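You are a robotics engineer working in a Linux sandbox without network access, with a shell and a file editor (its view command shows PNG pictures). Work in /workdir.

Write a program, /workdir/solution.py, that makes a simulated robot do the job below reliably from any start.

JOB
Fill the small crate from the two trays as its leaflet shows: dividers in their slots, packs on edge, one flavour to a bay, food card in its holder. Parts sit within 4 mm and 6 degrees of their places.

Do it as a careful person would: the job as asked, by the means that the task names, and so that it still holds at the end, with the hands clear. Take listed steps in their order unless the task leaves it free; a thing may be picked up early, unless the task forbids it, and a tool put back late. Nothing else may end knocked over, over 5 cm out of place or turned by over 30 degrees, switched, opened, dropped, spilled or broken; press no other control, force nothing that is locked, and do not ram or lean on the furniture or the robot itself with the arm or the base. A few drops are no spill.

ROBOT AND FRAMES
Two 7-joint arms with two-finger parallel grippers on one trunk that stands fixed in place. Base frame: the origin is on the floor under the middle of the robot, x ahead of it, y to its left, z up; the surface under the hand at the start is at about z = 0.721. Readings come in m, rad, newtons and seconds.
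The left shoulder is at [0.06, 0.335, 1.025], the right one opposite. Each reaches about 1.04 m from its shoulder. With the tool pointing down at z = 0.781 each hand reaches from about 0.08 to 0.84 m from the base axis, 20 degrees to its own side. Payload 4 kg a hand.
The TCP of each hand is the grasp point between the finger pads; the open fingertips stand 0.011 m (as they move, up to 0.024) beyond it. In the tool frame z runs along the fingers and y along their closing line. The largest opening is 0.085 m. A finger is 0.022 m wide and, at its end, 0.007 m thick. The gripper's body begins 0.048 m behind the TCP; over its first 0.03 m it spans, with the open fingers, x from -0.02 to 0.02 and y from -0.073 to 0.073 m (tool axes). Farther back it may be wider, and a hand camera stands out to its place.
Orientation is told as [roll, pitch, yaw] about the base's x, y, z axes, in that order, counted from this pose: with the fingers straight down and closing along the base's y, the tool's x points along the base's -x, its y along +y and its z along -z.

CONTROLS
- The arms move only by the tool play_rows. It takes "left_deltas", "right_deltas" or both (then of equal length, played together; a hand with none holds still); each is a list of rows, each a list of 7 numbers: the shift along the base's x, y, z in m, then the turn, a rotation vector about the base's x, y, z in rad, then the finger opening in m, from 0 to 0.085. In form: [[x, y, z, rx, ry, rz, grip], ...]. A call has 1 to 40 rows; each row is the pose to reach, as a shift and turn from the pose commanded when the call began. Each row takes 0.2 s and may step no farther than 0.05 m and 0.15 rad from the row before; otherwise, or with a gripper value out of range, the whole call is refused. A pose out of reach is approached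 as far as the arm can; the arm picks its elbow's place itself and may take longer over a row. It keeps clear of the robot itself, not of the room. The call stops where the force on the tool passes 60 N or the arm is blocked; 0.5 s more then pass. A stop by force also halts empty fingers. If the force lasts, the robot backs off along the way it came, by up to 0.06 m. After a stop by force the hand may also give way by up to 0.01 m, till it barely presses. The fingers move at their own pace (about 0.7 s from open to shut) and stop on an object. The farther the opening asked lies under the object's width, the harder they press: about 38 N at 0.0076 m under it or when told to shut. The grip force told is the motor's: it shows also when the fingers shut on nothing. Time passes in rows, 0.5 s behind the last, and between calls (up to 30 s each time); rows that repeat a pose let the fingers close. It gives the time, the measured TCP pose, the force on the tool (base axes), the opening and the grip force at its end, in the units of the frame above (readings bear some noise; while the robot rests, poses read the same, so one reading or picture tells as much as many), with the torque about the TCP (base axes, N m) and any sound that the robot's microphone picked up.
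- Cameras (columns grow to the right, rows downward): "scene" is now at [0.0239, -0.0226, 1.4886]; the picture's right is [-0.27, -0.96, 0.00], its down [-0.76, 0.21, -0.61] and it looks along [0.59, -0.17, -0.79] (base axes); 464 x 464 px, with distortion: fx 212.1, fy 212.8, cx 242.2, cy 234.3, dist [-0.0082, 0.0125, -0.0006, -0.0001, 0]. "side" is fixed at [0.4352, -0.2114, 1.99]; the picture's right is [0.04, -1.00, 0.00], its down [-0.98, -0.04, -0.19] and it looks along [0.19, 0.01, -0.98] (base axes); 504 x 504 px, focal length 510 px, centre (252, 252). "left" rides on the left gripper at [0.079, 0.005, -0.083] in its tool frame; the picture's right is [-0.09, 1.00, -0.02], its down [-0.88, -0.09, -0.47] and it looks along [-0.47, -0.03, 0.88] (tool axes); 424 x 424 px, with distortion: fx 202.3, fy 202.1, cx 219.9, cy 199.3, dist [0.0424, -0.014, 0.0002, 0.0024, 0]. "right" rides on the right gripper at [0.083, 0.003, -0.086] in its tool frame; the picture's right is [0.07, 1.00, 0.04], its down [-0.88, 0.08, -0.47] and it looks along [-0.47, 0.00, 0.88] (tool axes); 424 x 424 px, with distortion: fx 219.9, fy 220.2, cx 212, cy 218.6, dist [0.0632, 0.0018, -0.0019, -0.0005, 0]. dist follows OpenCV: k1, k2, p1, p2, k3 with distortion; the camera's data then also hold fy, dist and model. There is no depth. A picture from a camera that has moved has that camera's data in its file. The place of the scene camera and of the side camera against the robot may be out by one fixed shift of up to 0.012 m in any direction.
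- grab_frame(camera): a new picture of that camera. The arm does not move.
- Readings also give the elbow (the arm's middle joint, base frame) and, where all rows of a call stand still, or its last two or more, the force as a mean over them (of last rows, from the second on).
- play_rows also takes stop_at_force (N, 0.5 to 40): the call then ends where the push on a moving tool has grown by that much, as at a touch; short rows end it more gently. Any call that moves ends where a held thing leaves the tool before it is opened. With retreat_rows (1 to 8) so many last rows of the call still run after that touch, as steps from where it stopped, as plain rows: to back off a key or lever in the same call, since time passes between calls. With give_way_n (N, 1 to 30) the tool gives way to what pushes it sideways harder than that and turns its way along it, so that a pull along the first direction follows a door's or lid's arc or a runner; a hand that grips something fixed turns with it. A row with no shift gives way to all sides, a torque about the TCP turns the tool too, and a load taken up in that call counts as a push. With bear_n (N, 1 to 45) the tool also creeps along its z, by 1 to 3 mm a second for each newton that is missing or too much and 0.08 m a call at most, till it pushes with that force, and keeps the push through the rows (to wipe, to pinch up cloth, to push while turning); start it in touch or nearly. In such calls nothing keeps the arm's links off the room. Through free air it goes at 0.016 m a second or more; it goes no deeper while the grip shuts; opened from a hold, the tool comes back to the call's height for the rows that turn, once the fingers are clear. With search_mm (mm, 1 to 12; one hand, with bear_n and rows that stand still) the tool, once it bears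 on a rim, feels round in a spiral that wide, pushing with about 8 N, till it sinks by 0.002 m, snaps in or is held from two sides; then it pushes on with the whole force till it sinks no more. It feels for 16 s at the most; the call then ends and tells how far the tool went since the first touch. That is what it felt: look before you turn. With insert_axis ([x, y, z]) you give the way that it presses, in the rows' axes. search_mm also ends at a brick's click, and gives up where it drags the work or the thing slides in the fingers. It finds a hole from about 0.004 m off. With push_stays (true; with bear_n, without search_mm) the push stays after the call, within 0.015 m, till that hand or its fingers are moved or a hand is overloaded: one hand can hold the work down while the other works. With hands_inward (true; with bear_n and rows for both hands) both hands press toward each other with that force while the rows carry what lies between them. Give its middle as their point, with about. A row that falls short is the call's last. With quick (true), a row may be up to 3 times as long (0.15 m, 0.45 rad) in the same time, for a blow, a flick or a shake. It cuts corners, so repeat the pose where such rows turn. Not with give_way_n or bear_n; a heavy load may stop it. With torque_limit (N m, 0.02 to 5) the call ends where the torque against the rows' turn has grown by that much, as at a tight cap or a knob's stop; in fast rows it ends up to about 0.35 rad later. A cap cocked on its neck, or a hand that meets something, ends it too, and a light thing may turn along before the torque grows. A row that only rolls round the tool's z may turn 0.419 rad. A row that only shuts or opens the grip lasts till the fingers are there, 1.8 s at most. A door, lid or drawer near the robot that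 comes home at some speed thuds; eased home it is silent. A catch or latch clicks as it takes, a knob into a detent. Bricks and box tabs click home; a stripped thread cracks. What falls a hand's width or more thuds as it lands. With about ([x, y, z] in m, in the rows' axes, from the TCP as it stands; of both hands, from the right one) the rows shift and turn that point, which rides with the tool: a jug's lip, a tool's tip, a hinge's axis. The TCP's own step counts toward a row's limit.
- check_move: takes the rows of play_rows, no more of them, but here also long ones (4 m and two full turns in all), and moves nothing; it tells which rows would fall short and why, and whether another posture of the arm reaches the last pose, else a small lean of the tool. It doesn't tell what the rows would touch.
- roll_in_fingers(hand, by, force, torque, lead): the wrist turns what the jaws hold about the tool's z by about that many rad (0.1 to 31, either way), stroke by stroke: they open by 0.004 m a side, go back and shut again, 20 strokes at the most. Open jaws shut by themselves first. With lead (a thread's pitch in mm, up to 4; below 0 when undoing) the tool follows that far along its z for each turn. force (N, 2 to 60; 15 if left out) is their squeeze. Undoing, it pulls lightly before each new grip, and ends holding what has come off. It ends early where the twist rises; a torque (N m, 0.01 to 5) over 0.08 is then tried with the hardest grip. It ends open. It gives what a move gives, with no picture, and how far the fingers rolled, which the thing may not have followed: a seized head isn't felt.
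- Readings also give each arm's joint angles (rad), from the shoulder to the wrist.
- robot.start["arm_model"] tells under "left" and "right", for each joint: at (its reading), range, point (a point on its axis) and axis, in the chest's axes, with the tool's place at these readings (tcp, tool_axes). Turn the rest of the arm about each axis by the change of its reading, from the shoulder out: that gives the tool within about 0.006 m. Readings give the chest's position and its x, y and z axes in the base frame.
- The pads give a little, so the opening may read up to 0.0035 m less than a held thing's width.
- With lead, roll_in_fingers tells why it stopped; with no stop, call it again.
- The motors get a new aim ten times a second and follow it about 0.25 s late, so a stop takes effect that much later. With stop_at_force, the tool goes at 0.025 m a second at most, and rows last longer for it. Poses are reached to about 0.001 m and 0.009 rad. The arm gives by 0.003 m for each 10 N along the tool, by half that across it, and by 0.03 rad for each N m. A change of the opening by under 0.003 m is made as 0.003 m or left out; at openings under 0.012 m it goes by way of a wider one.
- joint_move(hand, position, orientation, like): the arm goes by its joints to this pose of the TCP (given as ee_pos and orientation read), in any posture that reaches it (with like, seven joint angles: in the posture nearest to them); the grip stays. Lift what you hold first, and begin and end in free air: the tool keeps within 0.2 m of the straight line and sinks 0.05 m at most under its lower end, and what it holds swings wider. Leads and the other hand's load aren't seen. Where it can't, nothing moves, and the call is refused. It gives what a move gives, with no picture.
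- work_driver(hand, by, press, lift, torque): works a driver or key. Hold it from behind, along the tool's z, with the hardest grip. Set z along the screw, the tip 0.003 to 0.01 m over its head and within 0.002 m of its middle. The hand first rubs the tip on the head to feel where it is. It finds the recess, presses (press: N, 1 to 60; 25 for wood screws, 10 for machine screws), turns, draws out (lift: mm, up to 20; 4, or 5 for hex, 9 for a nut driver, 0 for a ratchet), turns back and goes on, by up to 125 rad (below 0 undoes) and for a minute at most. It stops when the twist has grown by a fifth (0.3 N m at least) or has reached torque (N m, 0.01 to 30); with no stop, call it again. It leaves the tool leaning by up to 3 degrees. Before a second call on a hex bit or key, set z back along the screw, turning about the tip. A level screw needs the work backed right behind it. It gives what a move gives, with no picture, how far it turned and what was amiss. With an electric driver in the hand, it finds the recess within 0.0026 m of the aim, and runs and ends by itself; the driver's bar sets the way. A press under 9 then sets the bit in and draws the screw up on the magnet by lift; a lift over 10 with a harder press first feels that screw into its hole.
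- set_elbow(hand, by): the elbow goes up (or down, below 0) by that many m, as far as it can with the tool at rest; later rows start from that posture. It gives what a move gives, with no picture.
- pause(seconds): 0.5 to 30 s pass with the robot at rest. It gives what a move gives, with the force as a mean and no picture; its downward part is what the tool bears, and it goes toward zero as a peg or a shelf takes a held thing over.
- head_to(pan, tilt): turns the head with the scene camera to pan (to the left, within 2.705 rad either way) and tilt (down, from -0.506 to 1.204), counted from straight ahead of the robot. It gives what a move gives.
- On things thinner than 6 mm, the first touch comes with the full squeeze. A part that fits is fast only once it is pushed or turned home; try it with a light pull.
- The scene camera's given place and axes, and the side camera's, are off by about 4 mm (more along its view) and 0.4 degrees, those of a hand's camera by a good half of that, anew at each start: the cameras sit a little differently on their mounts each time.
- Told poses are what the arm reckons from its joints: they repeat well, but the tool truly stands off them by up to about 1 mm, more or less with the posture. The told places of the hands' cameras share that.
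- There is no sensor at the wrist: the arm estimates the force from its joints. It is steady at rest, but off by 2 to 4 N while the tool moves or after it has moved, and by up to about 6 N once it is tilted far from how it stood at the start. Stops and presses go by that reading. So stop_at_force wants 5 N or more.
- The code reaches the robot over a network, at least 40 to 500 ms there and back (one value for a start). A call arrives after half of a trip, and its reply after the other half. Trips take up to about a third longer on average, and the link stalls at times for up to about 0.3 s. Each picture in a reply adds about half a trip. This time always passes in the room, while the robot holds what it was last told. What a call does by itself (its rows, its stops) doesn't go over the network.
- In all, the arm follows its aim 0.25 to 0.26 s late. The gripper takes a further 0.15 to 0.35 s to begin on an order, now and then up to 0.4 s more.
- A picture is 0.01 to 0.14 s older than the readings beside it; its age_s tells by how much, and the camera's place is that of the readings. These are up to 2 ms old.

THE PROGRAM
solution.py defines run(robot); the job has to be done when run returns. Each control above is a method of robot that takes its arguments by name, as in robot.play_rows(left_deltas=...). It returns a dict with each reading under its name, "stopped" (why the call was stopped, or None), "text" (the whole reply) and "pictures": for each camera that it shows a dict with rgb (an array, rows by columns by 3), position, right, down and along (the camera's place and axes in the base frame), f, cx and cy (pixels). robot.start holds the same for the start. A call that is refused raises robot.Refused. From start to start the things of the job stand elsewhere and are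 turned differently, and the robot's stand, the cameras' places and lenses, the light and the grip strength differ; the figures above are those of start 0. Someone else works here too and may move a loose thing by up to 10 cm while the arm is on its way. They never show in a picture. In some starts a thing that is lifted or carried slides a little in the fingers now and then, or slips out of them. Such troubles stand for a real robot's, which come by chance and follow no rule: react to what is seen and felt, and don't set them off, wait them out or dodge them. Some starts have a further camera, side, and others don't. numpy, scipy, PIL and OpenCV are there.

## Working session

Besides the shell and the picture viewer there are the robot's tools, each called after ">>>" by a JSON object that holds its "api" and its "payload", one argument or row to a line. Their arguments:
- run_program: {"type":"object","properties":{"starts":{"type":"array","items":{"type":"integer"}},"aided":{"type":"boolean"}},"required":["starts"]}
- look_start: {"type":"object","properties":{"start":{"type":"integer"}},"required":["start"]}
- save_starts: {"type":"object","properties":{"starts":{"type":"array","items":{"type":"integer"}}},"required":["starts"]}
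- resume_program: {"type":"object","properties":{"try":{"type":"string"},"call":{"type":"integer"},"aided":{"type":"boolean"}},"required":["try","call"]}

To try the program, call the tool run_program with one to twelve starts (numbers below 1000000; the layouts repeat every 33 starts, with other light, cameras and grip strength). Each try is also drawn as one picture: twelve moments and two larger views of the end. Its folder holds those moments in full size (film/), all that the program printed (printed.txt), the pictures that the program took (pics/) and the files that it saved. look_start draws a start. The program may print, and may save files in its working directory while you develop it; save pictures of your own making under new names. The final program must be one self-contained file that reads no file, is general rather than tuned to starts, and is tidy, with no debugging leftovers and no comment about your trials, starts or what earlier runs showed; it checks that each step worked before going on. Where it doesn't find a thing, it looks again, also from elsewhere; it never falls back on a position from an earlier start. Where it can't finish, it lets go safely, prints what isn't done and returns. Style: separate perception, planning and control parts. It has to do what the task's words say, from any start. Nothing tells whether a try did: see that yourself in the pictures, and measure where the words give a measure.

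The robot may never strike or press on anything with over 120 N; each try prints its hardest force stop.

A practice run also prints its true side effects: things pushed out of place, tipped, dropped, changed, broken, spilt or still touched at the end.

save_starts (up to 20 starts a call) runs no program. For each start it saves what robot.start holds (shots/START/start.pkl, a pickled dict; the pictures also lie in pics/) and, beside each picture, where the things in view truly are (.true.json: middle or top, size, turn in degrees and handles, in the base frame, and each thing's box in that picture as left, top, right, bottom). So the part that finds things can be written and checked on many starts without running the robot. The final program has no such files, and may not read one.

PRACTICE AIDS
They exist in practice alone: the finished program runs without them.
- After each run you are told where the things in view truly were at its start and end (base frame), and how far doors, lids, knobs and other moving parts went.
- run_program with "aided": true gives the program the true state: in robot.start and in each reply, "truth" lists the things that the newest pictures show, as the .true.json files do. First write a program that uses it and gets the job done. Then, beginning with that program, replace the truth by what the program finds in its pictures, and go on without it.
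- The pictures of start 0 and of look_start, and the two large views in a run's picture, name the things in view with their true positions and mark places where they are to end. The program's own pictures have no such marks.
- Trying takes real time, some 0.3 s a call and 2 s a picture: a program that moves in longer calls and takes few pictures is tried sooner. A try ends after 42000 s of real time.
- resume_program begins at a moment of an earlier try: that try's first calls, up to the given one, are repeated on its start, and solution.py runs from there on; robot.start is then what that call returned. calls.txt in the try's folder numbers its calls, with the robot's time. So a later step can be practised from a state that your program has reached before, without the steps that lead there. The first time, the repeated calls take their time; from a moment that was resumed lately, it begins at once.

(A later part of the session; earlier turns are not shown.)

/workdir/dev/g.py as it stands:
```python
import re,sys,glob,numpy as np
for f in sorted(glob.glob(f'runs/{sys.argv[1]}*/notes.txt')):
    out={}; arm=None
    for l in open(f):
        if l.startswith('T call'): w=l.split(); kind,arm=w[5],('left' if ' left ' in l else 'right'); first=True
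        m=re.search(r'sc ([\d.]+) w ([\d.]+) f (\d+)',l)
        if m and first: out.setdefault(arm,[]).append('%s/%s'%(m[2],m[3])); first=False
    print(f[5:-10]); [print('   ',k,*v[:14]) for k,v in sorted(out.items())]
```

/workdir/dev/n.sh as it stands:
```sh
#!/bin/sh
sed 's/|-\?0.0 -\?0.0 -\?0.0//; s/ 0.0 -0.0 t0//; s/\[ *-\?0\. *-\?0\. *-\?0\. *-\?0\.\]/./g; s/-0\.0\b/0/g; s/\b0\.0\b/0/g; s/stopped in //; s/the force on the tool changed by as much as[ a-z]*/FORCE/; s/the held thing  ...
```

>>> {"api": "run_program", "payload": {
  "starts": [100,118,119,120,131,149,154,134,137,141],
  "aided": true
}}

```text
start 100: the program ran to its end; ended at 926 s after 356 calls; force stops 0; side effects: none; picture: runs/032_start100/film.png
truly, at the start (base frame, m): small blue crate middle [0.688, 0.147, 0.767], turned -77.0 degrees; card divider middle [0.488, 0.229, 0.754], turned -75.0 degrees; card divider middle [0.543, 0.02, 0.754], turned 105.0 degrees; card divider middle [0.46, 0.221, 0.754], turned -75.0 degrees; card divider middle [0.515, 0.012, 0.754], turned 105.0 degrees; food card middle [0.46, 0.109, 0.758], turned 105.0 degrees; vanilla tray pack middle [0.396, 0.478, 0.765], turned -84.0 degrees; strawberry tray pack middle [0.435, 0.482, 0.765], turned -84.0 degrees; pandan tray pack middle [0.475, 0.486, 0.765], turned -84.0 degrees; chocolate tray pack middle [0.515, 0.49, 0.765], turned -84.0 degrees; strawberry tray pack middle [0.555, 0.494, 0.765], turned -84.0 degrees; orange tray pack middle [0.595, 0.498, 0.765], turned -84.0 degrees; vanilla tray pack middle [0.784, -0.187, 0.765], turned 101.0 degrees; pandan tray pack middle [0.705, -0.204, 0.765], turned 101.0 degrees; chocolate tray pack middle [0.634, 0.502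, 0.765], turned -83.0 degrees; pandan tray pack middle [0.674, 0.505, 0.765], turned 97.0 degrees
truly, at the end (base frame, m): small blue crate middle [0.688, 0.147, 0.767], turned -77.0 degrees; card divider middle [0.684, 0.186, 0.752], turned -167.0 degrees; card divider middle [0.719, 0.034, 0.752], turned -167.0 degrees; card divider middle [0.668, 0.263, 0.752], turned -167.0 degrees; card divider middle [0.701, 0.11, 0.752], turned -167.0 degrees; food card middle [0.578, 0.122, 0.804], turned -77.0 degrees; vanilla tray pack middle [0.688, 0.171, 0.765], turned -167.0 degrees; strawberry tray pack middle [0.652, 0.324, 0.765], turned -167.0 degrees; pandan tray pack middle [0.671, 0.248, 0.765], turned -168.0 degrees; chocolate tray pack middle [0.705, 0.096, 0.765], turned -167.0 degrees; strawberry tray pack middle [0.658, 0.3, 0.765], turned -167.0 degrees; orange tray pack middle [0.731, -0.028, 0.765], turned -168.0 degrees; vanilla tray pack middle [0.697, 0.126, 0.765], turned 12.0 degrees; pandan tray pack middle [0.68, 0.2, 0.765], turned 13.0 degrees; chocolate tray pack middle [0.709, 0.072, 0.765], turned -168.0 degrees; pandan tray pack middle [0.675, 0.225, 0.765], turned 13.0 degrees
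divider 3: the divider slipped out while lifting
strawberry pack 3: the pack slipped out while lifting
The crate is filled.

start 118: the program ran to its end; ended at 2506 s after 1083 calls; force stops 0; side effects: order pandan broken; picture: runs/032_start118/film.png
truly, at the start (base frame, m): small blue crate middle [0.766, -0.211, 0.762], turned -99.0 degrees; card divider middle [0.628, -0.08, 0.749], turned -99.0 degrees; card divider middle [0.594, -0.293, 0.749], turned 81.0 degrees; card divider middle [0.6, -0.075, 0.749], turned -99.0 degrees; card divider middle [0.566, -0.288, 0.749], turned 81.0 degrees; food card middle [0.564, -0.169, 0.753], turned 83.0 degrees; vanilla tray pack middle [0.624, 0.171, 0.76], turned -99.0 degrees; strawberry tray pack middle [0.664, 0.164, 0.76], turned -99.0 degrees; pandan tray pack middle [0.703, 0.158, 0.76], turned -99.0 degrees; chocolate tray pack middle [0.743, 0.151, 0.76], turned -99.0 degrees; strawberry tray pack middle [0.782, 0.145, 0.76], turned -99.0 degrees; orange tray pack middle [0.822, 0.138, 0.76], turned -99.0 degrees; vanilla tray pack middle [0.861, 0.131, 0.76], turned 81.0 degrees; pandan tray pack middle [0.9, 0.125, 0.76], turned 81.0 degrees; chocolate tray pack middle [0.543, -0.529, 0.76], turned 83.0 degrees; pandan tray pack middle [0.742, -0.552, 0.76], turned 83.0 degrees
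truly, at the end (base frame, m): small blue crate middle [0.766, -0.211, 0.762], turned -99.0 degrees; card divider middle [0.753, -0.327, 0.747], turned 171.0 degrees; card divider middle [0.778, -0.173, 0.747], turned -9.0 degrees; card divider middle [0.765, -0.25, 0.747], turned 171.0 degrees; card divider middle [0.79, -0.096, 0.747], turned -9.0 degrees; food card middle [0.563, -0.169, 0.753], turned 83.0 degrees; vanilla tray pack middle [0.624, 0.171, 0.76], turned -99.0 degrees; strawberry tray pack middle [0.797, -0.057, 0.76], turned 171.0 degrees; pandan tray pack middle [0.703, 0.158, 0.76], turned -99.0 degrees; chocolate tray pack middle [0.743, 0.152, 0.76], turned -99.0 degrees; strawberry tray pack middle [0.792, -0.081, 0.76], turned 171.0 degrees; orange tray pack middle [0.822, 0.138, 0.76], turned -99.0 degrees; vanilla tray pack middle [0.861, 0.131, 0.76], turned 81.0 degrees; pandan tray pack middle [0.9, 0.125, 0.76], turned 81.0 degrees; chocolate tray pack middle [0.543, -0.529, 0.76], turned 83.0 degrees; pandan tray pack middle [0.742, -0.552, 0.76], turned 83.0 degrees
strawberry pack 3: the pack slipped out while lifting
strawberry pack 3: reaching down: stopped in row 13 (right hand): the force on the tool changed by as much as 
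strawberry pack 3: reaching down: stopped in row 13 (right hand): the force on the tool changed by as much as 
pandan pack 1: the fingers did not close on the pack
pandan pack 1: the fingers did not close on the pack
pandan pack 1: the fingers did not close on the pack
pandan pack 1: the fingers did not close on the pack
pandan pack 2: the fingers did not close on the pack
pandan pack 2: the fingers did not close on the pack
pandan pack 2: the fingers did not close on the pack
pandan pack 2: the fingers did not close on the pack
pandan pack 3: the fingers did not close on the pack
pandan pack 3: the fingers did not close on the pack
pandan pack 3: the fingers did not close on the pack
pandan pack 3: the fingers did not close on the pack
Stopped: too many parts could not be placed
Not in place: pandan pack 1, pandan pack 2, pandan pack 3, vanilla pack 1, vanilla pack 2, vanilla pack 3, cho

start 119: the program ran to its end; ended at 874 s after 353 calls; force stops 0; side effects: none; picture: runs/032_start119/film.png
truly, at the start (base frame, m): small blue crate middle [0.669, -0.175, 0.761], turned -102.0 degrees; card divider middle [0.539, -0.036, 0.748], turned -102.0 degrees; card divider middle [0.493, -0.247, 0.748], turned 78.0 degrees; card divider middle [0.511, -0.03, 0.748], turned -102.0 degrees; card divider middle [0.465, -0.241, 0.748], turned 78.0 degrees; food card middle [0.459, -0.129, 0.752], turned 78.0 degrees; vanilla tray pack middle [0.548, 0.205, 0.759], turned -102.0 degrees; strawberry tray pack middle [0.587, 0.196, 0.759], turned -102.0 degrees; pandan tray pack middle [0.626, 0.187, 0.759], turned -102.0 degrees; chocolate tray pack middle [0.665, 0.179, 0.759], turned -102.0 degrees; strawberry tray pack middle [0.704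, 0.17, 0.759], turned -102.0 degrees; orange tray pack middle [0.743, 0.162, 0.759], turned -102.0 degrees; vanilla tray pack middle [0.783, 0.153, 0.759], turned 78.0 degrees; pandan tray pack middle [0.632, -0.537, 0.759], turned -109.0 degrees; chocolate tray pack middle [0.556, -0.511, 0.759], turned 71.0 degrees; pandan tray pack middle [0.443, -0.474, 0.759], turned 71.0 degrees
truly, at the end (base frame, m): small blue crate middle [0.669, -0.175, 0.761], turned -102.0 degrees; card divider middle [0.649, -0.291, 0.746], turned 168.0 degrees; card divider middle [0.682, -0.138, 0.746], turned -12.0 degrees; card divider middle [0.666, -0.214, 0.746], turned 168.0 degrees; card divider middle [0.7, -0.062, 0.746], turned -12.0 degrees; food card middle [0.56, -0.151, 0.798], turned 78.0 degrees; vanilla tray pack middle [0.673, -0.175, 0.759], turned 168.0 degrees; strawberry tray pack middle [0.712, 0.001, 0.759], turned 168.0 degrees; pandan tray pack middle [0.685, -0.124, 0.759], turned 167.0 degrees; chocolate tray pack middle [0.652, -0.275, 0.759], turned 167.0 degrees; strawberry tray pack middle [0.707, -0.024, 0.759], turned 168.0 degrees; orange tray pack middle [0.635, -0.353, 0.759], turned 168.0 degrees; vanilla tray pack middle [0.667, -0.199, 0.759], turned -13.0 degrees; pandan tray pack middle [0.69, -0.1, 0.759], turned 168.0 degrees; chocolate tray pack middle [0.661, -0.228, 0.759], turned -12.0 degrees; pandan tray pack middle [0.696, -0.076, 0.759], turned -13.0 degrees
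The crate is filled.

start 120: the program ran to its end; ended at 1664 s after 656 calls; force stops 0; side effects: order pandan broken; picture: runs/032_start120/film.png
truly, at the start (base frame, m): small blue crate middle [0.756, -0.208, 0.76], turned -100.0 degrees; card divider middle [0.62, -0.075, 0.747], turned -100.0 degrees; card divider middle [0.583, -0.288, 0.747], turned 80.0 degrees; card divider middle [0.592, -0.07, 0.747], turned -100.0 degrees; card divider middle [0.555, -0.283, 0.747], turned 80.0 degrees; food card middle [0.537, -0.164, 0.751], turned 80.0 degrees; vanilla tray pack middle [0.635, 0.249, 0.758], turned -108.0 degrees; strawberry tray pack middle [0.673, 0.237, 0.758], turned -108.0 degrees; pandan tray pack middle [0.711, 0.225, 0.758], turned -108.0 degrees; chocolate tray pack middle [0.749, 0.212, 0.758], turned -108.0 degrees; strawberry tray pack middle [0.788, 0.2, 0.758], turned -108.0 degrees; orange tray pack middle [0.826, 0.188, 0.758], turned -108.0 degrees; vanilla tray pack middle [0.512, -0.502, 0.758], turned -101.0 degrees; pandan tray pack middle [0.902, 0.162, 0.758], turned 72.0 degrees; chocolate tray pack middle [0.629, -0.528, 0.758], turned -103.0 degrees; pandan tray pack middle [0.59, -0.52, 0.758], turned -103.0 degrees
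truly, at the end (base frame, m): small blue crate middle [0.757, -0.209, 0.76], turned -100.0 degrees; card divider middle [0.742, -0.325, 0.745], turned 170.0 degrees; card divider middle [0.768, -0.171, 0.745], turned -10.0 degrees; card divider middle [0.755, -0.248, 0.745], turned 170.0 degrees; card divider middle [0.782, -0.094, 0.745], turned -10.0 degrees; food card middle [0.646, -0.189, 0.797], turned 80.0 degrees; vanilla tray pack middle [0.757, -0.233, 0.758], turned 170.0 degrees; strawberry tray pack middle [0.788, -0.055, 0.758], turned 170.0 degrees; pandan tray pack middle [0.772, -0.133, 0.758], turned 169.0 degrees; chocolate tray pack middle [0.743, -0.31, 0.758], turned 170.0 degrees; strawberry tray pack middle [0.783, -0.08, 0.758], turned 170.0 degrees; orange tray pack middle [0.734, -0.364, 0.758], turned -10.0 degrees; vanilla tray pack middle [0.764, -0.185, 0.758], turned 170.0 degrees; pandan tray pack middle [0.675, 0.236, 0.758], turned 72.0 degrees; chocolate tray pack middle [0.751, -0.262, 0.758], turned 170.0 degrees; pandan tray pack middle [0.779, -0.108, 0.758], turned 170.0 degrees
pandan pack 2: the pack slipped out while lifting
pandan pack 3: the fingers did not close on the pack
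pandan pack 3: the fingers did not close on the pack
pandan pack 3: the fingers did not close on the pack
pandan pack 3: the fingers did not close on the pack
Not in place: pandan pack 3.

start 131: the program ran to its end; ended at 923 s after 401 calls; force stops 0; side effects: none; picture: runs/032_start131/film.png
truly, at the start (base frame, m): small blue crate middle [0.644, -0.224, 0.776], turned -98.0 degrees; card divider middle [0.486, -0.079, 0.763], turned -98.0 degrees; card divider middle [0.454, -0.293, 0.763], turned 82.0 degrees; card divider middle [0.457, -0.075, 0.763], turned -98.0 degrees; card divider middle [0.426, -0.289, 0.763], turned 82.0 degrees; food card middle [0.422, -0.177, 0.767], turned 83.0 degrees; vanilla tray pack middle [0.478, 0.177, 0.774], turned -101.0 degrees; strawberry tray pack middle [0.518, 0.169, 0.774], turned -101.0 degrees; pandan tray pack middle [0.557, 0.162, 0.774], turned -101.0 degrees; chocolate tray pack middle [0.596, 0.154, 0.774], turned -101.0 degrees; strawberry tray pack middle [0.636, 0.147, 0.774], turned -101.0 degrees; orange tray pack middle [0.675, 0.139, 0.774], turned -101.0 degrees; vanilla tray pack middle [0.714, 0.132, 0.774], turned -101.0 degrees; pandan tray pack middle [0.581, -0.56, 0.774], turned -98.0 degrees; chocolate tray pack middle [0.541, -0.555, 0.774], turned -98.0 degrees; pandan tray pack middle [0.621, -0.566, 0.774], turned 82.0 degrees
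truly, at the end (base frame, m): small blue crate middle [0.646, -0.225, 0.776], turned -98.0 degrees; card divider middle [0.633, -0.341, 0.761], turned 172.0 degrees; card divider middle [0.656, -0.187, 0.761], turned -8.0 degrees; card divider middle [0.645, -0.264, 0.761], turned 172.0 degrees; card divider middle [0.667, -0.11, 0.761], turned -8.0 degrees; food card middle [0.534, -0.209, 0.813], turned 82.0 degrees; vanilla tray pack middle [0.65, -0.226, 0.774], turned 172.0 degrees; strawberry tray pack middle [0.672, -0.071, 0.774], turned 171.0 degrees; pandan tray pack middle [0.658, -0.173, 0.774], turned 172.0 degrees; chocolate tray pack middle [0.636, -0.327, 0.774], turned 172.0 degrees; strawberry tray pack middle [0.67, -0.095, 0.774], turned 172.0 degrees; orange tray pack middle [0.628, -0.38, 0.774], turned 172.0 degrees; vanilla tray pack middle [0.646, -0.249, 0.774], turned -8.0 degrees; pandan tray pack middle [0.664, -0.124, 0.774], turned 172.0 degrees; chocolate tray pack middle [0.64, -0.303, 0.774], turned 172.0 degrees; pandan tray pack middle [0.662, -0.148, 0.774], turned -9.0 degrees
strawberry pack 3: the pack slipped out while lifting
pandan pack 2: the pack slipped out while lifting
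vanilla pack 3: reaching down: stopped in row 13 (left hand): the force on the tool changed by as much as was 
The crate is filled.

start 149: the program ran to its end; ended at 810 s after 334 calls; force stops 0; side effects: none; picture: runs/032_start149/film.png
truly, at the start (base frame, m): small blue crate middle [0.639, 0.217, 0.768], turned -76.0 degrees; card divider middle [0.46, 0.283, 0.755], turned -76.0 degrees; card divider middle [0.514, 0.073, 0.755], turned 104.0 degrees; card divider middle [0.432, 0.275, 0.755], turned -76.0 degrees; card divider middle [0.472, 0.069, 0.755], turned 103.0 degrees; food card middle [0.431, 0.164, 0.759], turned 104.0 degrees; vanilla tray pack middle [0.359, 0.501, 0.766], turned -76.0 degrees; strawberry tray pack middle [0.398, 0.511, 0.766], turned -76.0 degrees; pandan tray pack middle [0.437, 0.521, 0.766], turned -76.0 degrees; chocolate tray pack middle [0.476, 0.531, 0.766], turned -76.0 degrees; strawberry tray pack middle [0.514, 0.541, 0.766], turned -76.0 degrees; orange tray pack middle [0.553, 0.551, 0.766], turned -76.0 degrees; vanilla tray pack middle [0.718, -0.114, 0.766], turned -67.0 degrees; pandan tray pack middle [0.571, -0.177, 0.766], turned -67.0 degrees; chocolate tray pack middle [0.534, -0.193, 0.766], turned 114.0 degrees; pandan tray pack middle [0.645, -0.146, 0.766], turned -67.0 degrees
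truly, at the end (base frame, m): small blue crate middle [0.64, 0.217, 0.768], turned -75.0 degrees; card divider middle [0.634, 0.257, 0.753], turned -166.0 degrees; card divider middle [0.674, 0.105, 0.753], turned -166.0 degrees; card divider middle [0.614, 0.332, 0.753], turned -165.0 degrees; card divider middle [0.654, 0.181, 0.753], turned -166.0 degrees; food card middle [0.531, 0.189, 0.805], turned -75.0 degrees; vanilla tray pack middle [0.638, 0.242, 0.766], turned -165.0 degrees; strawberry tray pack middle [0.597, 0.393, 0.766], turned -165.0 degrees; pandan tray pack middle [0.619, 0.318, 0.766], turned -166.0 degrees; chocolate tray pack middle [0.659, 0.166, 0.766], turned -165.0 degrees; strawberry tray pack middle [0.605, 0.37, 0.766], turned -165.0 degrees; orange tray pack middle [0.677, 0.091, 0.766], turned -165.0 degrees; vanilla tray pack middle [0.652, 0.195, 0.766], turned 14.0 degrees; pandan tray pack middle [0.624, 0.294, 0.766], turned 15.0 degrees; chocolate tray pack middle [0.664, 0.143, 0.766], turned -165.0 degrees; pandan tray pack middle [0.631, 0.271, 0.766], turned 15.0 degrees
divider 2: the divider slipped out while lifting
chocolate pack 2: the pack slipped out while lifting
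The crate is filled.

start 154: the program ran to its end; ended at 904 s after 324 calls; force stops 0; side effects: none; picture: runs/032_start154/film.png
truly, at the start (base frame, m): small blue crate middle [0.646, -0.108, 0.779], turned -90.0 degrees; card divider middle [0.49, 0.001, 0.766], turned -90.0 degrees; card divider middle [0.489, -0.215, 0.766], turned 90.0 degrees; card divider middle [0.461, 0.001, 0.766], turned -90.0 degrees; card divider middle [0.46, -0.215, 0.766], turned 90.0 degrees; food card middle [0.432, -0.106, 0.77], turned 90.0 degrees; vanilla tray pack middle [0.449, 0.24, 0.777], turned -89.0 degrees; strawberry tray pack middle [0.489, 0.241, 0.777], turned -89.0 degrees; pandan tray pack middle [0.529, 0.242, 0.777], turned -89.0 degrees; chocolate tray pack middle [0.569, 0.242, 0.777], turned -89.0 degrees; strawberry tray pack middle [0.609, 0.243, 0.777], turned -89.0 degrees; orange tray pack middle [0.649, 0.244, 0.777], turned -89.0 degrees; vanilla tray pack middle [0.689, 0.244, 0.777], turned 91.0 degrees; pandan tray pack middle [0.729, 0.246, 0.777], turned 91.0 degrees; chocolate tray pack middle [0.478, -0.446, 0.777], turned -94.0 degrees; pandan tray pack middle [0.518, -0.449, 0.777], turned 86.0 degrees
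truly, at the end (base frame, m): small blue crate middle [0.647, -0.108, 0.779], turned -90.0 degrees; card divider middle [0.65, -0.225, 0.764], turned 180.0 degrees; card divider middle [0.652, -0.07, 0.764], turned 0.0 degrees; card divider middle [0.651, -0.146, 0.764], turned 180.0 degrees; card divider middle [0.652, 0.009, 0.764], turned 0.0 degrees; food card middle [0.534, -0.107, 0.816], turned 90.0 degrees; vanilla tray pack middle [0.651, -0.108, 0.777], turned 180.0 degrees; strawberry tray pack middle [0.653, 0.072, 0.777], turned 180.0 degrees; pandan tray pack middle [0.652, -0.03, 0.777], turned 180.0 degrees; chocolate tray pack middle [0.649, -0.21, 0.777], turned 179.0 degrees; strawberry tray pack middle [0.653, 0.048, 0.777], turned 179.0 degrees; orange tray pack middle [0.649, -0.289, 0.777], turned -180.0 degrees; vanilla tray pack middle [0.651, -0.132, 0.777], turned 0.0 degrees; pandan tray pack middle [0.651, -0.054, 0.777], turned 0.0 degrees; chocolate tray pack middle [0.649, -0.162, 0.777], turned 180.0 degrees; pandan tray pack middle [0.652, -0.006, 0.777], turned 0.0 degrees
The crate is filled.

start 134: the program ran to its end; ended at 823 s after 335 calls; force stops 0; side effects: order orange broken; picture: runs/032_start134/film.png
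truly, at the start (base frame, m): small blue crate middle [0.684, 0.119, 0.769], turned -83.0 degrees; card divider middle [0.516, 0.209, 0.756], turned -83.0 degrees; card divider middle [0.541, -0.006, 0.756], turned 97.0 degrees; card divider middle [0.487, 0.205, 0.756], turned -83.0 degrees; card divider middle [0.512, -0.009, 0.756], turned 97.0 degrees; food card middle [0.471, 0.095, 0.76], turned 97.0 degrees; vanilla tray pack middle [0.446, 0.439, 0.767], turned -83.0 degrees; strawberry tray pack middle [0.486, 0.444, 0.767], turned -83.0 degrees; pandan tray pack middle [0.526, 0.448, 0.767], turned -83.0 degrees; chocolate tray pack middle [0.566, 0.453, 0.767], turned -83.0 degrees; strawberry tray pack middle [0.605, 0.457, 0.767], turned -83.0 degrees; orange tray pack middle [0.645, 0.462, 0.767], turned -83.0 degrees; vanilla tray pack middle [0.685, 0.467, 0.767], turned 97.0 degrees; pandan tray pack middle [0.725, 0.471, 0.767], turned 97.0 degrees; chocolate tray pack middle [0.644, -0.241, 0.767], turned 100.0 degrees; pandan tray pack middle [0.605, -0.249, 0.767], turned -78.0 degrees
truly, at the end (base frame, m): small blue crate middle [0.685, 0.119, 0.769], turned -83.0 degrees; card divider middle [0.685, 0.158, 0.754], turned -174.0 degrees; card divider middle [0.703, 0.004, 0.754], turned 7.0 degrees; card divider middle [0.676, 0.236, 0.754], turned -173.0 degrees; card divider middle [0.693, 0.081, 0.754], turned -174.0 degrees; food card middle [0.573, 0.107, 0.806], turned -83.0 degrees; vanilla tray pack middle [0.686, 0.145, 0.767], turned -174.0 degrees; strawberry tray pack middle [0.669, 0.299, 0.767], turned -173.0 degrees; pandan tray pack middle [0.677, 0.222, 0.767], turned -173.0 degrees; chocolate tray pack middle [0.695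, 0.067, 0.767], turned -174.0 degrees; strawberry tray pack middle [0.672, 0.276, 0.767], turned -174.0 degrees; orange tray pack middle [0.709, -0.06, 0.767], turned -174.0 degrees; vanilla tray pack middle [0.689, 0.12, 0.767], turned 6.0 degrees; pandan tray pack middle [0.68, 0.198, 0.767], turned 6.0 degrees; chocolate tray pack middle [0.698, 0.044, 0.767], turned 6.0 degrees; pandan tray pack middle [0.682, 0.173, 0.767], turned -173.0 degrees
The crate is filled.

start 137: the program ran to its end; ended at 890 s after 329 calls; force stops 0; side effects: none; picture: runs/032_start137/film.png
truly, at the start (base frame, m): small blue crate middle [0.7, 0.029, 0.779], turned -84.0 degrees; card divider middle [0.526, 0.133, 0.766], turned -82.0 degrees; card divider middle [0.554, -0.081, 0.766], turned 98.0 degrees; card divider middle [0.497, 0.129, 0.766], turned -82.0 degrees; card divider middle [0.525, -0.085, 0.766], turned 98.0 degrees; food card middle [0.475, 0.021, 0.77], turned 98.0 degrees; vanilla tray pack middle [0.451, 0.368, 0.777], turned -82.0 degrees; strawberry tray pack middle [0.491, 0.373, 0.777], turned -82.0 degrees; pandan tray pack middle [0.53, 0.379, 0.777], turned -82.0 degrees; chocolate tray pack middle [0.57, 0.385, 0.777], turned -82.0 degrees; strawberry tray pack middle [0.61, 0.39, 0.777], turned -82.0 degrees; orange tray pack middle [0.649, 0.396, 0.777], turned -82.0 degrees; vanilla tray pack middle [0.614, -0.321, 0.777], turned 98.0 degrees; pandan tray pack middle [0.728, 0.407, 0.777], turned 98.0 degrees; chocolate tray pack middle [0.733, -0.305, 0.777], turned 97.0 degrees; pandan tray pack middle [0.689, 0.401, 0.777], turned 98.0 degrees
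truly, at the end (base frame, m): small blue crate middle [0.7, 0.029, 0.779], turned -84.0 degrees; card divider middle [0.7, 0.068, 0.764], turned -174.0 degrees; card divider middle [0.717, -0.086, 0.764], turned 6.0 degrees; card divider middle [0.692, 0.146, 0.764], turned -174.0 degrees; card divider middle [0.709, -0.009, 0.764], turned 6.0 degrees; food card middle [0.588, 0.017, 0.816], turned -84.0 degrees; vanilla tray pack middle [0.701, 0.053, 0.777], turned -174.0 degrees; strawberry tray pack middle [0.686, 0.209, 0.777], turned -174.0 degrees; pandan tray pack middle [0.693, 0.131, 0.777], turned -174.0 degrees; chocolate tray pack middle [0.715, -0.073, 0.777], turned -174.0 degrees; strawberry tray pack middle [0.689, 0.185, 0.777], turned -174.0 degrees; orange tray pack middle [0.723, -0.15, 0.777], turned -174.0 degrees; vanilla tray pack middle [0.706, 0.006, 0.777], turned 6.0 degrees; pandan tray pack middle [0.7, 0.083, 0.777], turned 6.0 degrees; chocolate tray pack middle [0.712, -0.048, 0.777], turned 6.0 degrees; pandan tray pack middle [0.696, 0.108, 0.777], turned 6.0 degrees
The crate is filled.

start 141: the program ran to its end; ended at 802 s after 329 calls; force stops 0; side effects: none; picture: runs/032_start141/film.png
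truly, at the start (base frame, m): small blue crate middle [0.678, -0.008, 0.773], turned -86.0 degrees; card divider middle [0.515, 0.089, 0.76], turned -86.0 degrees; card divider middle [0.529, -0.126, 0.76], turned 94.0 degrees; card divider middle [0.486, 0.087, 0.76], turned -86.0 degrees; card divider middle [0.5, -0.128, 0.76], turned 94.0 degrees; food card middle [0.464, -0.022, 0.764], turned -86.0 degrees; vanilla tray pack middle [0.457, 0.323, 0.771], turned -86.0 degrees; strawberry tray pack middle [0.497, 0.326, 0.771], turned -86.0 degrees; pandan tray pack middle [0.537, 0.328, 0.771], turned -86.0 degrees; chocolate tray pack middle [0.577, 0.331, 0.771], turned -86.0 degrees; strawberry tray pack middle [0.617, 0.333, 0.771], turned -86.0 degrees; orange tray pack middle [0.657, 0.336, 0.771], turned -86.0 degrees; vanilla tray pack middle [0.739, -0.339, 0.771], turned -83.0 degrees; pandan tray pack middle [0.659, -0.349, 0.771], turned -83.0 degrees; chocolate tray pack middle [0.697, 0.338, 0.771], turned -87.0 degrees; pandan tray pack middle [0.54, -0.362, 0.771], turned -85.0 degrees
truly, at the end (base frame, m): small blue crate middle [0.678, -0.008, 0.773], turned -86.0 degrees; card divider middle [0.691, -0.124, 0.758], turned -176.0 degrees; card divider middle [0.686, -0.048, 0.758], turned 4.0 degrees; card divider middle [0.676, 0.109, 0.758], turned -176.0 degrees; card divider middle [0.68, 0.031, 0.758], turned 4.0 degrees; food card middle [0.566, -0.015, 0.81], turned -86.0 degrees; vanilla tray pack middle [0.68, 0.016, 0.771], turned -176.0 degrees; strawberry tray pack middle [0.671, 0.173, 0.771], turned -176.0 degrees; pandan tray pack middle [0.676, 0.094, 0.771], turned -176.0 degrees; chocolate tray pack middle [0.688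, -0.087, 0.771], turned -176.0 degrees; strawberry tray pack middle [0.673, 0.148, 0.771], turned -177.0 degrees; orange tray pack middle [0.692, -0.164, 0.771], turned -176.0 degrees; vanilla tray pack middle [0.683, -0.033, 0.771], turned -177.0 degrees; pandan tray pack middle [0.679, 0.046, 0.771], turned -176.0 degrees; chocolate tray pack middle [0.689, -0.11, 0.771], turned -176.0 degrees; pandan tray pack middle [0.677, 0.069, 0.771], turned -176.0 degrees
The crate is filled.
```

```bash
cd /workdir && python dev/g.py 032 | cut -c1-170; for s in 118 120 134 131; do echo "== $s"; grep -v "^    \|^  crate\|calib\|NONE" runs/032_start$s/notes.txt | grep -B2 "^  !" | head -22 | dev/n.sh; done; grep -h "joints\|JOINT" runs/032*/notes.txt
```

```text
032_start100
    left 20.5/8 20.5/9 20.5/9 20.5/9 20.5/8 21.1/17 21.1/17 20.5/8
    right 20.5/8 20.5/9 20.5/9 20.5/8 21.1/17 20.5/8 20.5/8
032_start118
    right 18.9/10 19.2/9 18.9/7
032_start119
    left 20.0/12 20.0/12 20.0/10 20.0/11 19.5/11
    right 20.0/11 20.0/11 20.0/11 20.0/12 20.0/11 19.5/11 21.3/17 21.3/21 21.3/20 20.0/11 20.0/11 19.5/10
032_start120
    left 19.1/12 19.1/10 19.1/7 19.1/9 14.5/2 21.2/24 19.1/9
    right 19.1/11 18.3/5 18.8/8 18.8/10 19.1/12 19.1/13 21.2/24 21.2/24 21.2/24 18.8/8 18.8/8 19.1/7
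032_start131
    left 20.4/6 20.4/6 20.4/7
    right 20.4/7 20.4/7 20.4/6 20.4/7 20.4/7 20.4/8 21.1/20 21.1/19 21.1/19 20.4/7 20.4/7 20.4/7
032_start134
    left 19.2/11 18.8/10 19.6/9 19.2/10 20.0/11 19.6/11 21.2/20 19.2/11
    right 19.2/10 19.2/9 19.2/10 21.2/19 21.2/19 17.6/3 19.6/10
032_start137
    left 19.2/10 19.2/8 18.9/10 19.5/11 19.5/10 19.5/8 21.1/21 17.9/4
    right 19.2/11 18.2/4 19.5/11 21.1/21 21.1/21 18.9/10 19.2/10
032_start141
    left 20.4/7 20.4/10 20.4/9 20.4/9 21.1/17 21.1/18 20.4/8 20.4/9
    right 20.4/8 20.4/9 20.4/9 20.4/9 20.4/9 21.1/17 20.4/8
032_start149
    left 19.9/8 19.9/7 19.9/8 19.9/8 19.9/8 19.9/8 19.9/8 19.9/8 19.9/8 21.2/19 21.2/19 21.2/18 19.9/8 19.9/10
    right 19.5/9
032_start154
    left 20.3/8 20.3/9 20.3/8 20.3/8 20.3/8 20.3/8 20.3/9
    right 20.3/9 20.3/10 20.3/8 21.3/18 21.3/17 21.3/18 20.3/8 20.3/9
== 118
T call 128 t 325.0 strawberry right lean 45 [ 0. -1. -1. -0.] . [-47. 353.] > [ -0. 132.]
 locate #42 0.1 0.2 0|0.1 0 0 s0.92 TRUE stra -0.4 0.3 -0.1|0.6
 ! 134 right t 339.8 row 6 (right hand): the held thing left the tool; the commanded [] [0.4, -0.2, -0.3] tip [-49. 336. 150.]
--
T call 136 t 342.9 strawberry right lean 45 [ 0. -1. -1. -0.] . [-46. 353.] > [ -0. 132.]
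 locate #43 -0.2 1.1 0|0.8 0 0 s0.90 TRUE stra -1.2 0.3 -0.1|-0.2
 ! 139 right t 349.4 row 13 (right hand): FORCE[] [-0.7, 0.6, 1.1] tip [-45. 336. 110.]
--
T call 200 t 488.9 strawberry right lean 45 [ 0. -2. -2. -0.] . [-46. 354.] > [ 0. 132.]
 locate #70 0 0.2 0 s0.89 TRUE stra -1.1 0.5 0|-0.1
 ! 203 right t 499.6 row 13 (right hand): FORCE[] [0.4, 0.7, 1.0] tip [-45. 336. 110.]
--
T call 278 t 671.8 pandan right lean 15 [180. 1. 1. 0.] . [ 27. -341.] > [ 0. 102.]
 locate #101 -0.1 0.3 -0.2|-0.1 0 0 s0.80 TRUE pand 0.2 0.9 -0.1|-0.1
 ! 283 right t 686.3 row 5 (right hand): the held thing left the tool; the commanded [] [0.4, -0.5, 0.4] tip [ 25. -335. 101.]
== 120
T call 158 t 423.4 pandan left lean 30 . . [-125. 420.] > [ 0. 78.]
 locate #50 -0.1 0 0|-0.2 0 0 s0.83 TRUE pand -0.3 -0.8 0.1|-0.1
 ! 163 left t 436.3 row 5 (left hand): SLIP [] [-0.3, 0.6, -1.8] tip [-127. 408. 143.]
--
T call 208 t 553.0 pandan left lean 5 [ 0. -24. -11. -10.] . [ 74. 390.] > [-164. 424.]
 locate #63 0 0 0 s0.79 TRUE pand -1.0 -0.5 0.1|-0.4
 ! 213 left t 565.7 row 5 (left hand): SLIP [] [1.6, 2.1, 0.2] tip [ 53. 391. 103.]
== 134
T call 271 t 663.1 orange right lean 5 . . [-205. -364.] > [ 0. -132.]
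 locate #83 0.1 -0.1 0|0.2 0 0 s0.84
 ! 275 right t 675.8 row 5 (right hand): the held thing left the tool; the commanded [] [-0.4, -1.6, 0.7] tip [-205. -367. 103.]
== 131
T call 129 t 316.4 strawberry left lean 10 . . [-68. 366.] > [ -0. 132.]
 locate #42 0.1 0.1 0|0.2 0 0 s0.90 TRUE stra 0.5 -0.8 -0.2|-0.1
 ! 134 left t 328.9 row 5 (left hand): SLIP [] [1.0, -1.3, -0.7] tip [-68. 362. 148.]
--
T call 163 t 392.7 pandan right lean 0 . . [ 19. -341.] > [-0. 78.]
 locate #51 0 0.2 0 s0.81 TRUE pand 0 0 -0.2|0.1
 ! 168 right t 405.6 row 5 (right hand): the held thing left the tool; the commanded [] [1.0, 1.2, -0.2] tip [ 19. -340. 144.]
--
T call 223 t 530.1 vanilla left lean 30 [180. 0. 0. 0.] . [ 12. 364.] > [ -0. -24.]
 locate #68 0.1 0.4 0 s0.86 TRUE vani 0.5 0.2 -0.2|0.1
 ! 226 left t 539.3 row 13 (left hand): FORCE[] [-0.5, -0.1, 4.3] tip [ 15. 377. 108.]
joints [-0.6  0.3 -1.   0.3 -0.4  0.3 -2.3] [1.  1.3 0.7 2.1 0.6 1.7 2.5]
joints [-0.4  0.2 -0.2  0.4 -1.6  0.4 -2.7] [ 1.2  1.4  1.9  1.7 -0.   1.9  2.3]
joints [-0.3  0.3 -0.4  0.3 -0.9  0.3 -2.5] [0.9 1.4 1.3 2.1 0.2 1.7 1.9]
joints [-0.5  0.3 -0.3  0.3 -1.5  0.5 -2.5] [1.2 1.4 1.9 1.8 0.2 1.8 2.3]
joints [-0.6  0.2 -0.5  0.3 -0.5  0.3 -2.5] [1.1 1.3 1.3 2.2 0.2 1.6 2.1]
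joints [-1.   0.3 -1.2  0.3 -0.5  0.6 -2.4] [1.1 1.4 1.  2.  0.8 1.7 2.5]
joints [-0.7  0.3 -1.1  0.3 -0.3  0.5 -2.2] [1.  1.2 0.7 2.  0.5 1.8 2.5]
joints [-0.3  0.3 -0.2  0.3 -0.5  0.5 -2.6] [1.  1.3 1.1 2.  0.3 1.8 2.1]
joints [-0.7  0.2 -0.6  0.3 -0.4  0.3 -2.1] [1.  1.2 1.  2.2 0.4 1.6 2.4]
joints [-0.2  0.3 -0.2  0.3 -0.6  0.5 -2.6] [1.4 1.3 1.3 2.  0.1 1.8 2. ]
```

```bash
cd /workdir && cat dev/x2.py; for r in 022_start120 023_start120 024_start120 025_start120 026_start120; do echo "== $r"; ls runs/$r; cat runs/$r/printed.txt runs/$r/notes.txt 2>/dev/null| cut -c1-330 | head -14; done
```

```text
def rows(a,gs,dz=0,**k):
    a.reply=a.robot.play_rows(**{a.name+'_deltas':[[0,0,dz*(i%2==0)*(i<len(gs)-1),0,0,0,g/1e3] for i,g in enumerate(gs)]},**k); a.stopped=a.reply['stopped'] or ''; a.opening=gs[-1]/1e3
def run(robot):
    arms=Arms(robot); b=Bench(robot,arms)
    b.survey(); P=Planner(b.crate.frame); n=int(b.crate.frame[0,3]*1e3)
    for sp in b.stock:
        if sp.shape is not PACK or sp.holds in (None,'chocolate'): continue
        o=[(lean,arm,P.way(sp,arm,lean,P.UPRIGHT)) for lean in P.LEANS for arm in SIDES]; o=[x for x in o if x[2]]
        if not o: continue
        lean,arm,(_,way)=o[0]; a=arms.use(arm); at=stations(sp.top,PACK,lean,way,b.crate.frame)
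        a.travel(at.above,arms.height,.032); a.aim=a.hand; a.move(at.above,at.astride,step=.005,stop_at_force=10); out=[]
        n+=1; name=list(TESTS)[n%len(TESTS)]; wide,shift,gs,kw=TESTS[name]
        if any(shift): a.move(at.astride@pose(shift),step=.005)
        for k in range(N):
            rows(a,[wide]*3); s1='(%.1f/%.1f%s)'%(a.width*1e3,a.squeeze,'!' if a.stopped else ''); rows(a,gs,**kw)
            out.append('%.1f/%.0f%s'%(a.width*1e3,a.squeeze,'!' if a.stopped else ''))
            if a.squeeze<.5 or a.stopped: break
        print(name,sp.holds[:2],arm[0],round(lean/DEG),'n',len(out),*out[:3],'..',*out[3:][-1:])
        a.set_opening(.032); a.move(at.above,step=.005)
== 022_start120
calls.txt
film
film.png
pics
printed.txt
solution.py
above [ 0.2 -0.1 39.8] [2.9, 1.3, -0.4] w 32.5 f 0.0 
0 [  0.3   0.5 -13.6] [0.1, 0.3, -2.6] w 32.5 f 0.0 
1 [ -0.   -0.4 -13. ] [-0.4, 1.1, -1.3] w 32.5 f 0.0 
2 [  0.1  -0.2 -13.1] [0.1, 1.3, -1.6] w 32.5 f 0.0 
0.012 [ 0.1 -0.2 -1.1] [1.5, 0.6, -1.3] w 32.5 f 0.0 
0.009 [ 0.1 -0.4 -4.2] [0.4, 1.1, -2.0] w 32.5 f 0.1 
0.006 [ 0.2 -0.4 -7.3] [0.1, 2.3, -1.9] w 32.5 f 0.1 
0.004 [ 0.1 -0.4 -9.1] [0.3, 3.2, -2.7] w 32.5 f 0.0 
0.002 [  0.2  -0.5 -11.4] [0.1, 3.1, -2.3] w 32.5 f 0.0 
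0.0001 [ -0.3   0.5 -13.2] [0.2, 2.9, -0.4] w 32.5 f 0.0 
-0.002 [ -0.1   0.5 -15. ] [1.1, 1.7, 1.0] w 32.5 f 0.1 
== 023_start120
calls.txt
film
film.png
pics
printed.txt
solution.py
20.5: 20.9/2.5 20.9/1.8 | 20.5: 21.2/0.7 21.2/0.9 | 20.0: 20.0/0.1! 20.0/0.0 | 20.0: 20.0/0.1 20.0/0.1 | 20.0: 20.0/0.1 20.0/0.0 | 19.5: 20.0/0.1 20.0/0.1 | 19.5: 20.0/0.1 20.0/0.0 | 19.5: 20.0/0.0 20.0/0.0 | 19.5: 20.0/0.0 20.0/0.1 | 19.0: 18.8/0.0 18.8/0.0 | 19.0: 18.8/0.0 18.8/0.0 | 19.0: 18.8/0.2 18.8/0.0 | 19.0: 18.8/0.1 18
19.5: 20.0/0.0! 19.7/0.1 | 19.5: 19.7/0.1 19.7/0.1 | 19.0: 18.8/0.1 18.8/0.1 | 19.0: 18.8/0.1 18.8/0.2 | 19.0: 18.8/0.1 18.8/0.1 | 18.5: 18.8/0.0 18.8/0.1 | 18.5: 18.8/0.1 18.8/0.0 | 18.5: 18.8/0.0 18.8/0.1 | 18.0: 17.7/0.3 17.7/0.3 | 18.0: 17.7/0.0 17.7/0.3 | 18.0: 17.7/0.3 17.7/0.4 | 18.0: 17.7/0.1 18.0/0.0 | 19.5: 19.7/0.1 20
== 024_start120
calls.txt
film
film.png
pics
printed.txt
solution.py
vanilla left 0 (18,) 19.7/8.2 19.7/9.7 19.7/8.8 19.1/7.4 19.1/8.5 19.7/5.3 19.1/8.5 19.7/4.8
pandan left 0 (17,) 18.8/9.8 18.8/9.1 18.8/9.8 18.8/9.4 16.5/0.0!
vanilla right 0 (22, 18) 19.7/9.2 19.7/8.4 19.7/9.3 19.1/9.4 19.7/8.8 19.1/9.3 19.7/5.7 19.1/7.9
orange right 0 (17.5,) 19.7/10.1 19.1/10.3 19.7/8.1 19.7/8.0 19.7/8.1 19.7/7.6 19.7/8.3 19.7/8.2
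pandan right 0 (22, 17) 18.3/8.8 18.3/9.5 18.3/8.3 18.0/5.5 18.0/4.8 16.8/0.0!
vanilla right 0 (18.5,) 20.0/10.1 20.0/9.4 18.0/0.0!
== 025_start120
calls.txt
film
film.png
pics
printed.txt
solution.py
Traceback (most recent call last):
  File "solution.py", line 1599, in run
    o.append('%.1f:%.1f/%.1f'%(r['time']-t0,r[arm+'_gripper_width']*1e3,r[arm+'_grasp_force']))
                               ~^^^^^^^^
KeyError: 'time'
== 026_start120
calls.txt
film
film.png
pics
printed.txt
solution.py
vanilla left 0 (19.5,) 
   19.5: 1.3:20.3/5.0 2.6:20.3/4.3 3.8:20.3/4.8 5.0:20.3/5.2 6.3:20.3/4.5 7.5:20.3/4.5
pandan left 0 (19,) 
   19: 2.2:27.3/1.9 3.5:19.7/2.3 4.8:19.7/2.2 6.0:19.7/2.5 7.3:19.7/2.9 8.5:19.7/2.9
vanilla right 0 (18, 17.3, 16.7) 
   18: 1.6:19.7/8.9 2.8:19.7/9.4 4.1:19.7/8.5 5.3:19.7/9.2 6.5:19.7/9.0 7.8:19.7/8.6 
   17.3: 1.3:18.3/14.7 2.6:20.3/0.0 3.9:17.7/0.1 5.2:17.7/0.0 6.5:17.7/0.0 7.7:17.7/0.1 
   16.7: 1.4:16.5/0.4 2.6:16.5/0.1 3.9:16.5/0.2 5.1:16.5/0.0 6.4:16.5/0.4 7.7:16.5/0.1
orange right 0 (20,) 
   20: 2.2:21.2/0.1 3.4:21.2/0.0 4.6:21.2/0.0 5.9:21.2/0.1 7.2:21.2/0.1 8.4:21.2/0.1
pandan right 0 (17,) 
   17: 2.0:18.3/6.2 3.3:18.3/5.7 4.6:18.3/5.9 5.9:18.3/6.1 7.2:18.3/5.8 8.4:18.3/6.1
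vanilla right 0 (16.3,) 
   16.3: 1.3:18.0/15.6 2.6:18.3/11.0 3.9:18.3/11.2 5.1:18.3/11.3 6.4:18.3/11.0 7.6:18.3/10.8
```

```bash
cd /workdir && for r in 027_start118 028_start118 029_start118 029_start120 030_start118 030_start120 031_start118 031_start120; do echo "== $r"; grep -h "^TESTS\|^N=" runs/$r/solution.py | cut -c1-420; cat runs/$r/printed.txt | cut -c1-100 | head -12; done
```

```text
== 027_start118
N=8; Z=(0,0,0); C=19.3
TESTS=dict(base=(27,Z,[C]*5,{}),wide=(34,Z,[C]*5,{}),near=(22.6,Z,[C]*5,{}),deep=(27,(0,0,-.012),[C]*5,{}),off=(27,(0,.003,0),[C]*5,{}),slow=(31.7,Z,[28.6,25.5,22.4]+[C]*4,{}),moving=(27,Z,[C]*7,dict(dz=.002)))
near l 0 19.6/0!
deep l 0 20.4/8 20.4/5 20.4/4 20.8/5 21.6/1! 19.2/0
off l 0 20.4/5 20.4/4 20.4/4 19.6/2! 19.6/1 20.0/1 20.0/0
slow r 0 19.6/3! 20.0/1 20.0/2 19.6/3 20.0/2 20.0/1 19.6/3 20.0/1
moving r 0 20.4/5 20.4/4 20.4/5 28.3/2! 19.2/0
base r 0 20.4/4 19.6/3! 20.0/0
wide r 0 18.9/0!
near r 25 20.4/5 20.4/4 20.4/4 29.3/0!
== 028_start118
N=20; Z=(0,0,0)
TESTS={C:(27,Z,[C]*5,{}) for C in (18,17.4,16.8,16.2)}
17.4 va l 0 n 1 17.2/0! ..
16.8 st l 0 n 20 18.5/10 18.5/10 18.5/8 .. 18.5/10 18.5/9
16.2 pa l 0 n 2 17.9/9 16.8/0! ..
18 va r 0 n 20 20.0/8 20.0/8 20.0/8 .. 20.0/8 20.0/8
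17.4 or r 0 n 20 19.2/10 19.2/9 19.6/9 .. 19.6/8 19.6/8
16.8 st r 0 n 1 16.8/0! ..
16.2 or r 0 n 20 18.5/9 18.5/8 18.5/8 .. 17.5/9 17.9/8
18 pa r 25 n 20 20.0/10 20.0/9 20.0/9 .. 20.0/8 20.0/8
== 029_start118
N=12; Z=(0,0,0)
TESTS={C:(C[0],Z,[C[1]]*5,{}) for C in ((21.1,18.05),(20.8,17.75),(20.5,17.45),(20.8,16.8))}
(21.1, 18.05) va l 0 n 12 (21.6/0.2)19.2/9 (21.2/0.0)19.6/5 .. (21.2/0.5)19.2/8 (21.2/0.3)19.2/8
(20.8, 17.75) st l 0 n 2 (21.2/0.6)19.2/6 (20.8/0.4)18.5/3! ..
(20.5, 17.45) pa l 0 n 1 (20.8/2.2)17.2/0! ..
(20.8, 16.8) va r 0 n 12 (21.2/1.2)18.5/9 (21.2/0.4)18.5/8 .. (21.2/0.0)17.5/1 (20.8/0.1)17.5/3
(21.1, 18.05) or r 0 n 2 (21.6/0.1)19.6/6 (21.2/0.1)17.5/0! ..
(20.8, 17.75) st r 0 n 1 (21.2/1.6)26.0/1! ..
(20.5, 17.45) or r 0 n 1 (21.2/1.0)17.2/0! ..
(20.8, 16.8) pa r 25 n 12 (21.2/0.6)18.5/8 (20.8/0.1)17.9/10 .. (21.2/0.1)18.5/8 (21.2/0.1)17.9/10
== 029_start120
N=12; Z=(0,0,0)
TESTS={C:(C[0],Z,[C[1]]*5,{}) for C in ((21.1,18.05),(20.8,17.75),(20.5,17.45),(20.8,16.8))}
(20.8, 17.75) va l 0 n 12 (21.2/0.8)19.1/9 (20.9/0.2)19.1/9 .. (20.9/0.0)19.1/9 (20.9/0.1)19.1/8
(20.5, 17.45) st l 0 n 12 (21.2/1.2)19.1/9 (20.9/0.4)19.1/10 .. (20.3/0.0)18.8/8 (20.3/0.0)18.8/9
(20.8, 16.8) pa l 0 n 2 (20.9/1.7)18.0/5 (20.9/0.1)16.5/0! ..
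(21.1, 18.05) va r 0 n 1 (21.2/0.1)28.1/0! ..
(20.8, 17.75) or r 0 n 6 (21.2/1.0)19.1/8 (20.9/0.0)19.1/8 .. (20.9/0.1)19.1/8 (20.9/0.0)17.1/0!
(20.5, 17.45) pa r 0 n 2 (20.9/2.5)19.1/9 (20.9/0.0)16.8/0! ..
(20.8, 16.8) st r 0 n 3 (21.2/1.1)18.0/8 (20.9/0.1)18.3/5 .. (21.2/0.1)16.8/0!
(21.1, 18.05) va r 0 n 1 (21.2/1.5)22.0/1! ..
== 030_start118
N=14; Z=(0,0,0)
TESTS={C:(C[0],Z,[C[1]]*5,{}) for C in ((32,17.2),(39,17.2),(32,19.2),(39,19.2))}
(39, 17.2) va l 0 n 14 18.5/10 18.9/9 18.9/9 .. 18.9/8
(32, 19.2) st l 0 n 1 19.6/2! ..
(39, 19.2) pa l 0 n 2 20.4/5 18.9/0! ..
(32, 17.2) va r 0 n 14 19.2/11 19.2/11 19.2/9 .. 19.2/8
(39, 17.2) or r 0 n 14 19.2/11 19.2/11 19.2/9 .. 19.2/8
(32, 19.2) st r 0 n 4 20.4/5 20.4/4 20.4/4 .. 18.9/0!
(39, 19.2) or r 0 n 4 20.4/5 20.4/4 20.4/4 .. 20.4/0!
(32, 17.2) pa r 25 n 3 18.5/7 18.5/6 17.2/1! ..
== 030_start120
N=14; Z=(0,0,0)
TESTS={C:(C[0],Z,[C[1]]*5,{}) for C in ((32,17.2),(39,17.2),(32,19.2),(39,19.2))}
(39, 17.2) va l 0 n 14 18.8/11 18.8/12 18.8/11 .. 19.1/9
(32, 19.2) st l 0 n 4 20.3/6 20.3/8 20.3/6 .. 20.0/3!
(39, 19.2) pa l 0 n 2 20.3/6 28.7/0! ..
(32, 17.2) va r 0 n 11 18.8/10 18.8/10 18.8/10 .. 17.1/0!
(39, 17.2) or r 0 n 14 18.8/11 18.8/10 18.8/9 .. 18.3/5
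(32, 19.2) pa r 0 n 6 20.3/5 20.3/8 20.3/5 .. 29.3/0!
(39, 19.2) st r 0 n 1 20.0/2! ..
(32, 17.2) va r 0 n 14 18.8/12 18.8/12 19.1/10 .. 19.1/9
== 031_start118
N=25; Z=(0,0,0)
TESTS={C:(C[0],Z,[C[1]]*4,{}) for C in ((34,17.4),(34,17.7),(34,18),(34,18.3))}
(34, 17.4) va l 0 n 25 19.2/10 19.2/10 19.2/10 .. 18.9/8
(34, 17.7) st l 0 n 25 19.2/9 19.2/9 19.2/6 .. 18.9/4
(34, 18) pa l 0 n 3 19.2/7 19.6/5 27.6/0! ..
(34, 18.3) va r 0 n 2 20.0/9 18.5/0! ..
(34, 17.4) or r 0 n 25 19.6/10 19.6/9 19.6/9 .. 19.6/8
(34, 17.7) st r 0 n 2 19.2/9 19.2/3! ..
(34, 18) or r 0 n 6 19.2/8 19.6/5 19.2/8 .. 18.9/0!
(34, 18.3) pa r 25 n 6 20.0/10 20.0/9 20.0/10 .. 18.5/0!
== 031_start120
N=25; Z=(0,0,0)
TESTS={C:(C[0],Z,[C[1]]*4,{}) for C in ((34,17.4),(34,17.7),(34,18),(34,18.3))}
(34, 17.7) va l 0 n 25 20.0/11 20.0/12 20.0/11 .. 20.0/11
(34, 18) st l 0 n 25 20.0/11 20.0/11 20.0/11 .. 20.0/10
(34, 18.3) pa l 0 n 1 19.7/1! ..
(34, 17.4) va r 0 n 4 19.1/9 19.1/9 19.1/9 .. 17.1/0!
(34, 17.7) or r 0 n 3 19.1/10 19.1/9 20.3/0! ..
(34, 18) pa r 0 n 8 19.7/10 19.7/9 19.7/10 .. 21.5/0
(34, 18.3) st r 0 n 1 18.3/0! ..
(34, 17.4) va r 0 n 25 19.1/11 19.1/10 19.1/11 .. 19.1/11
```

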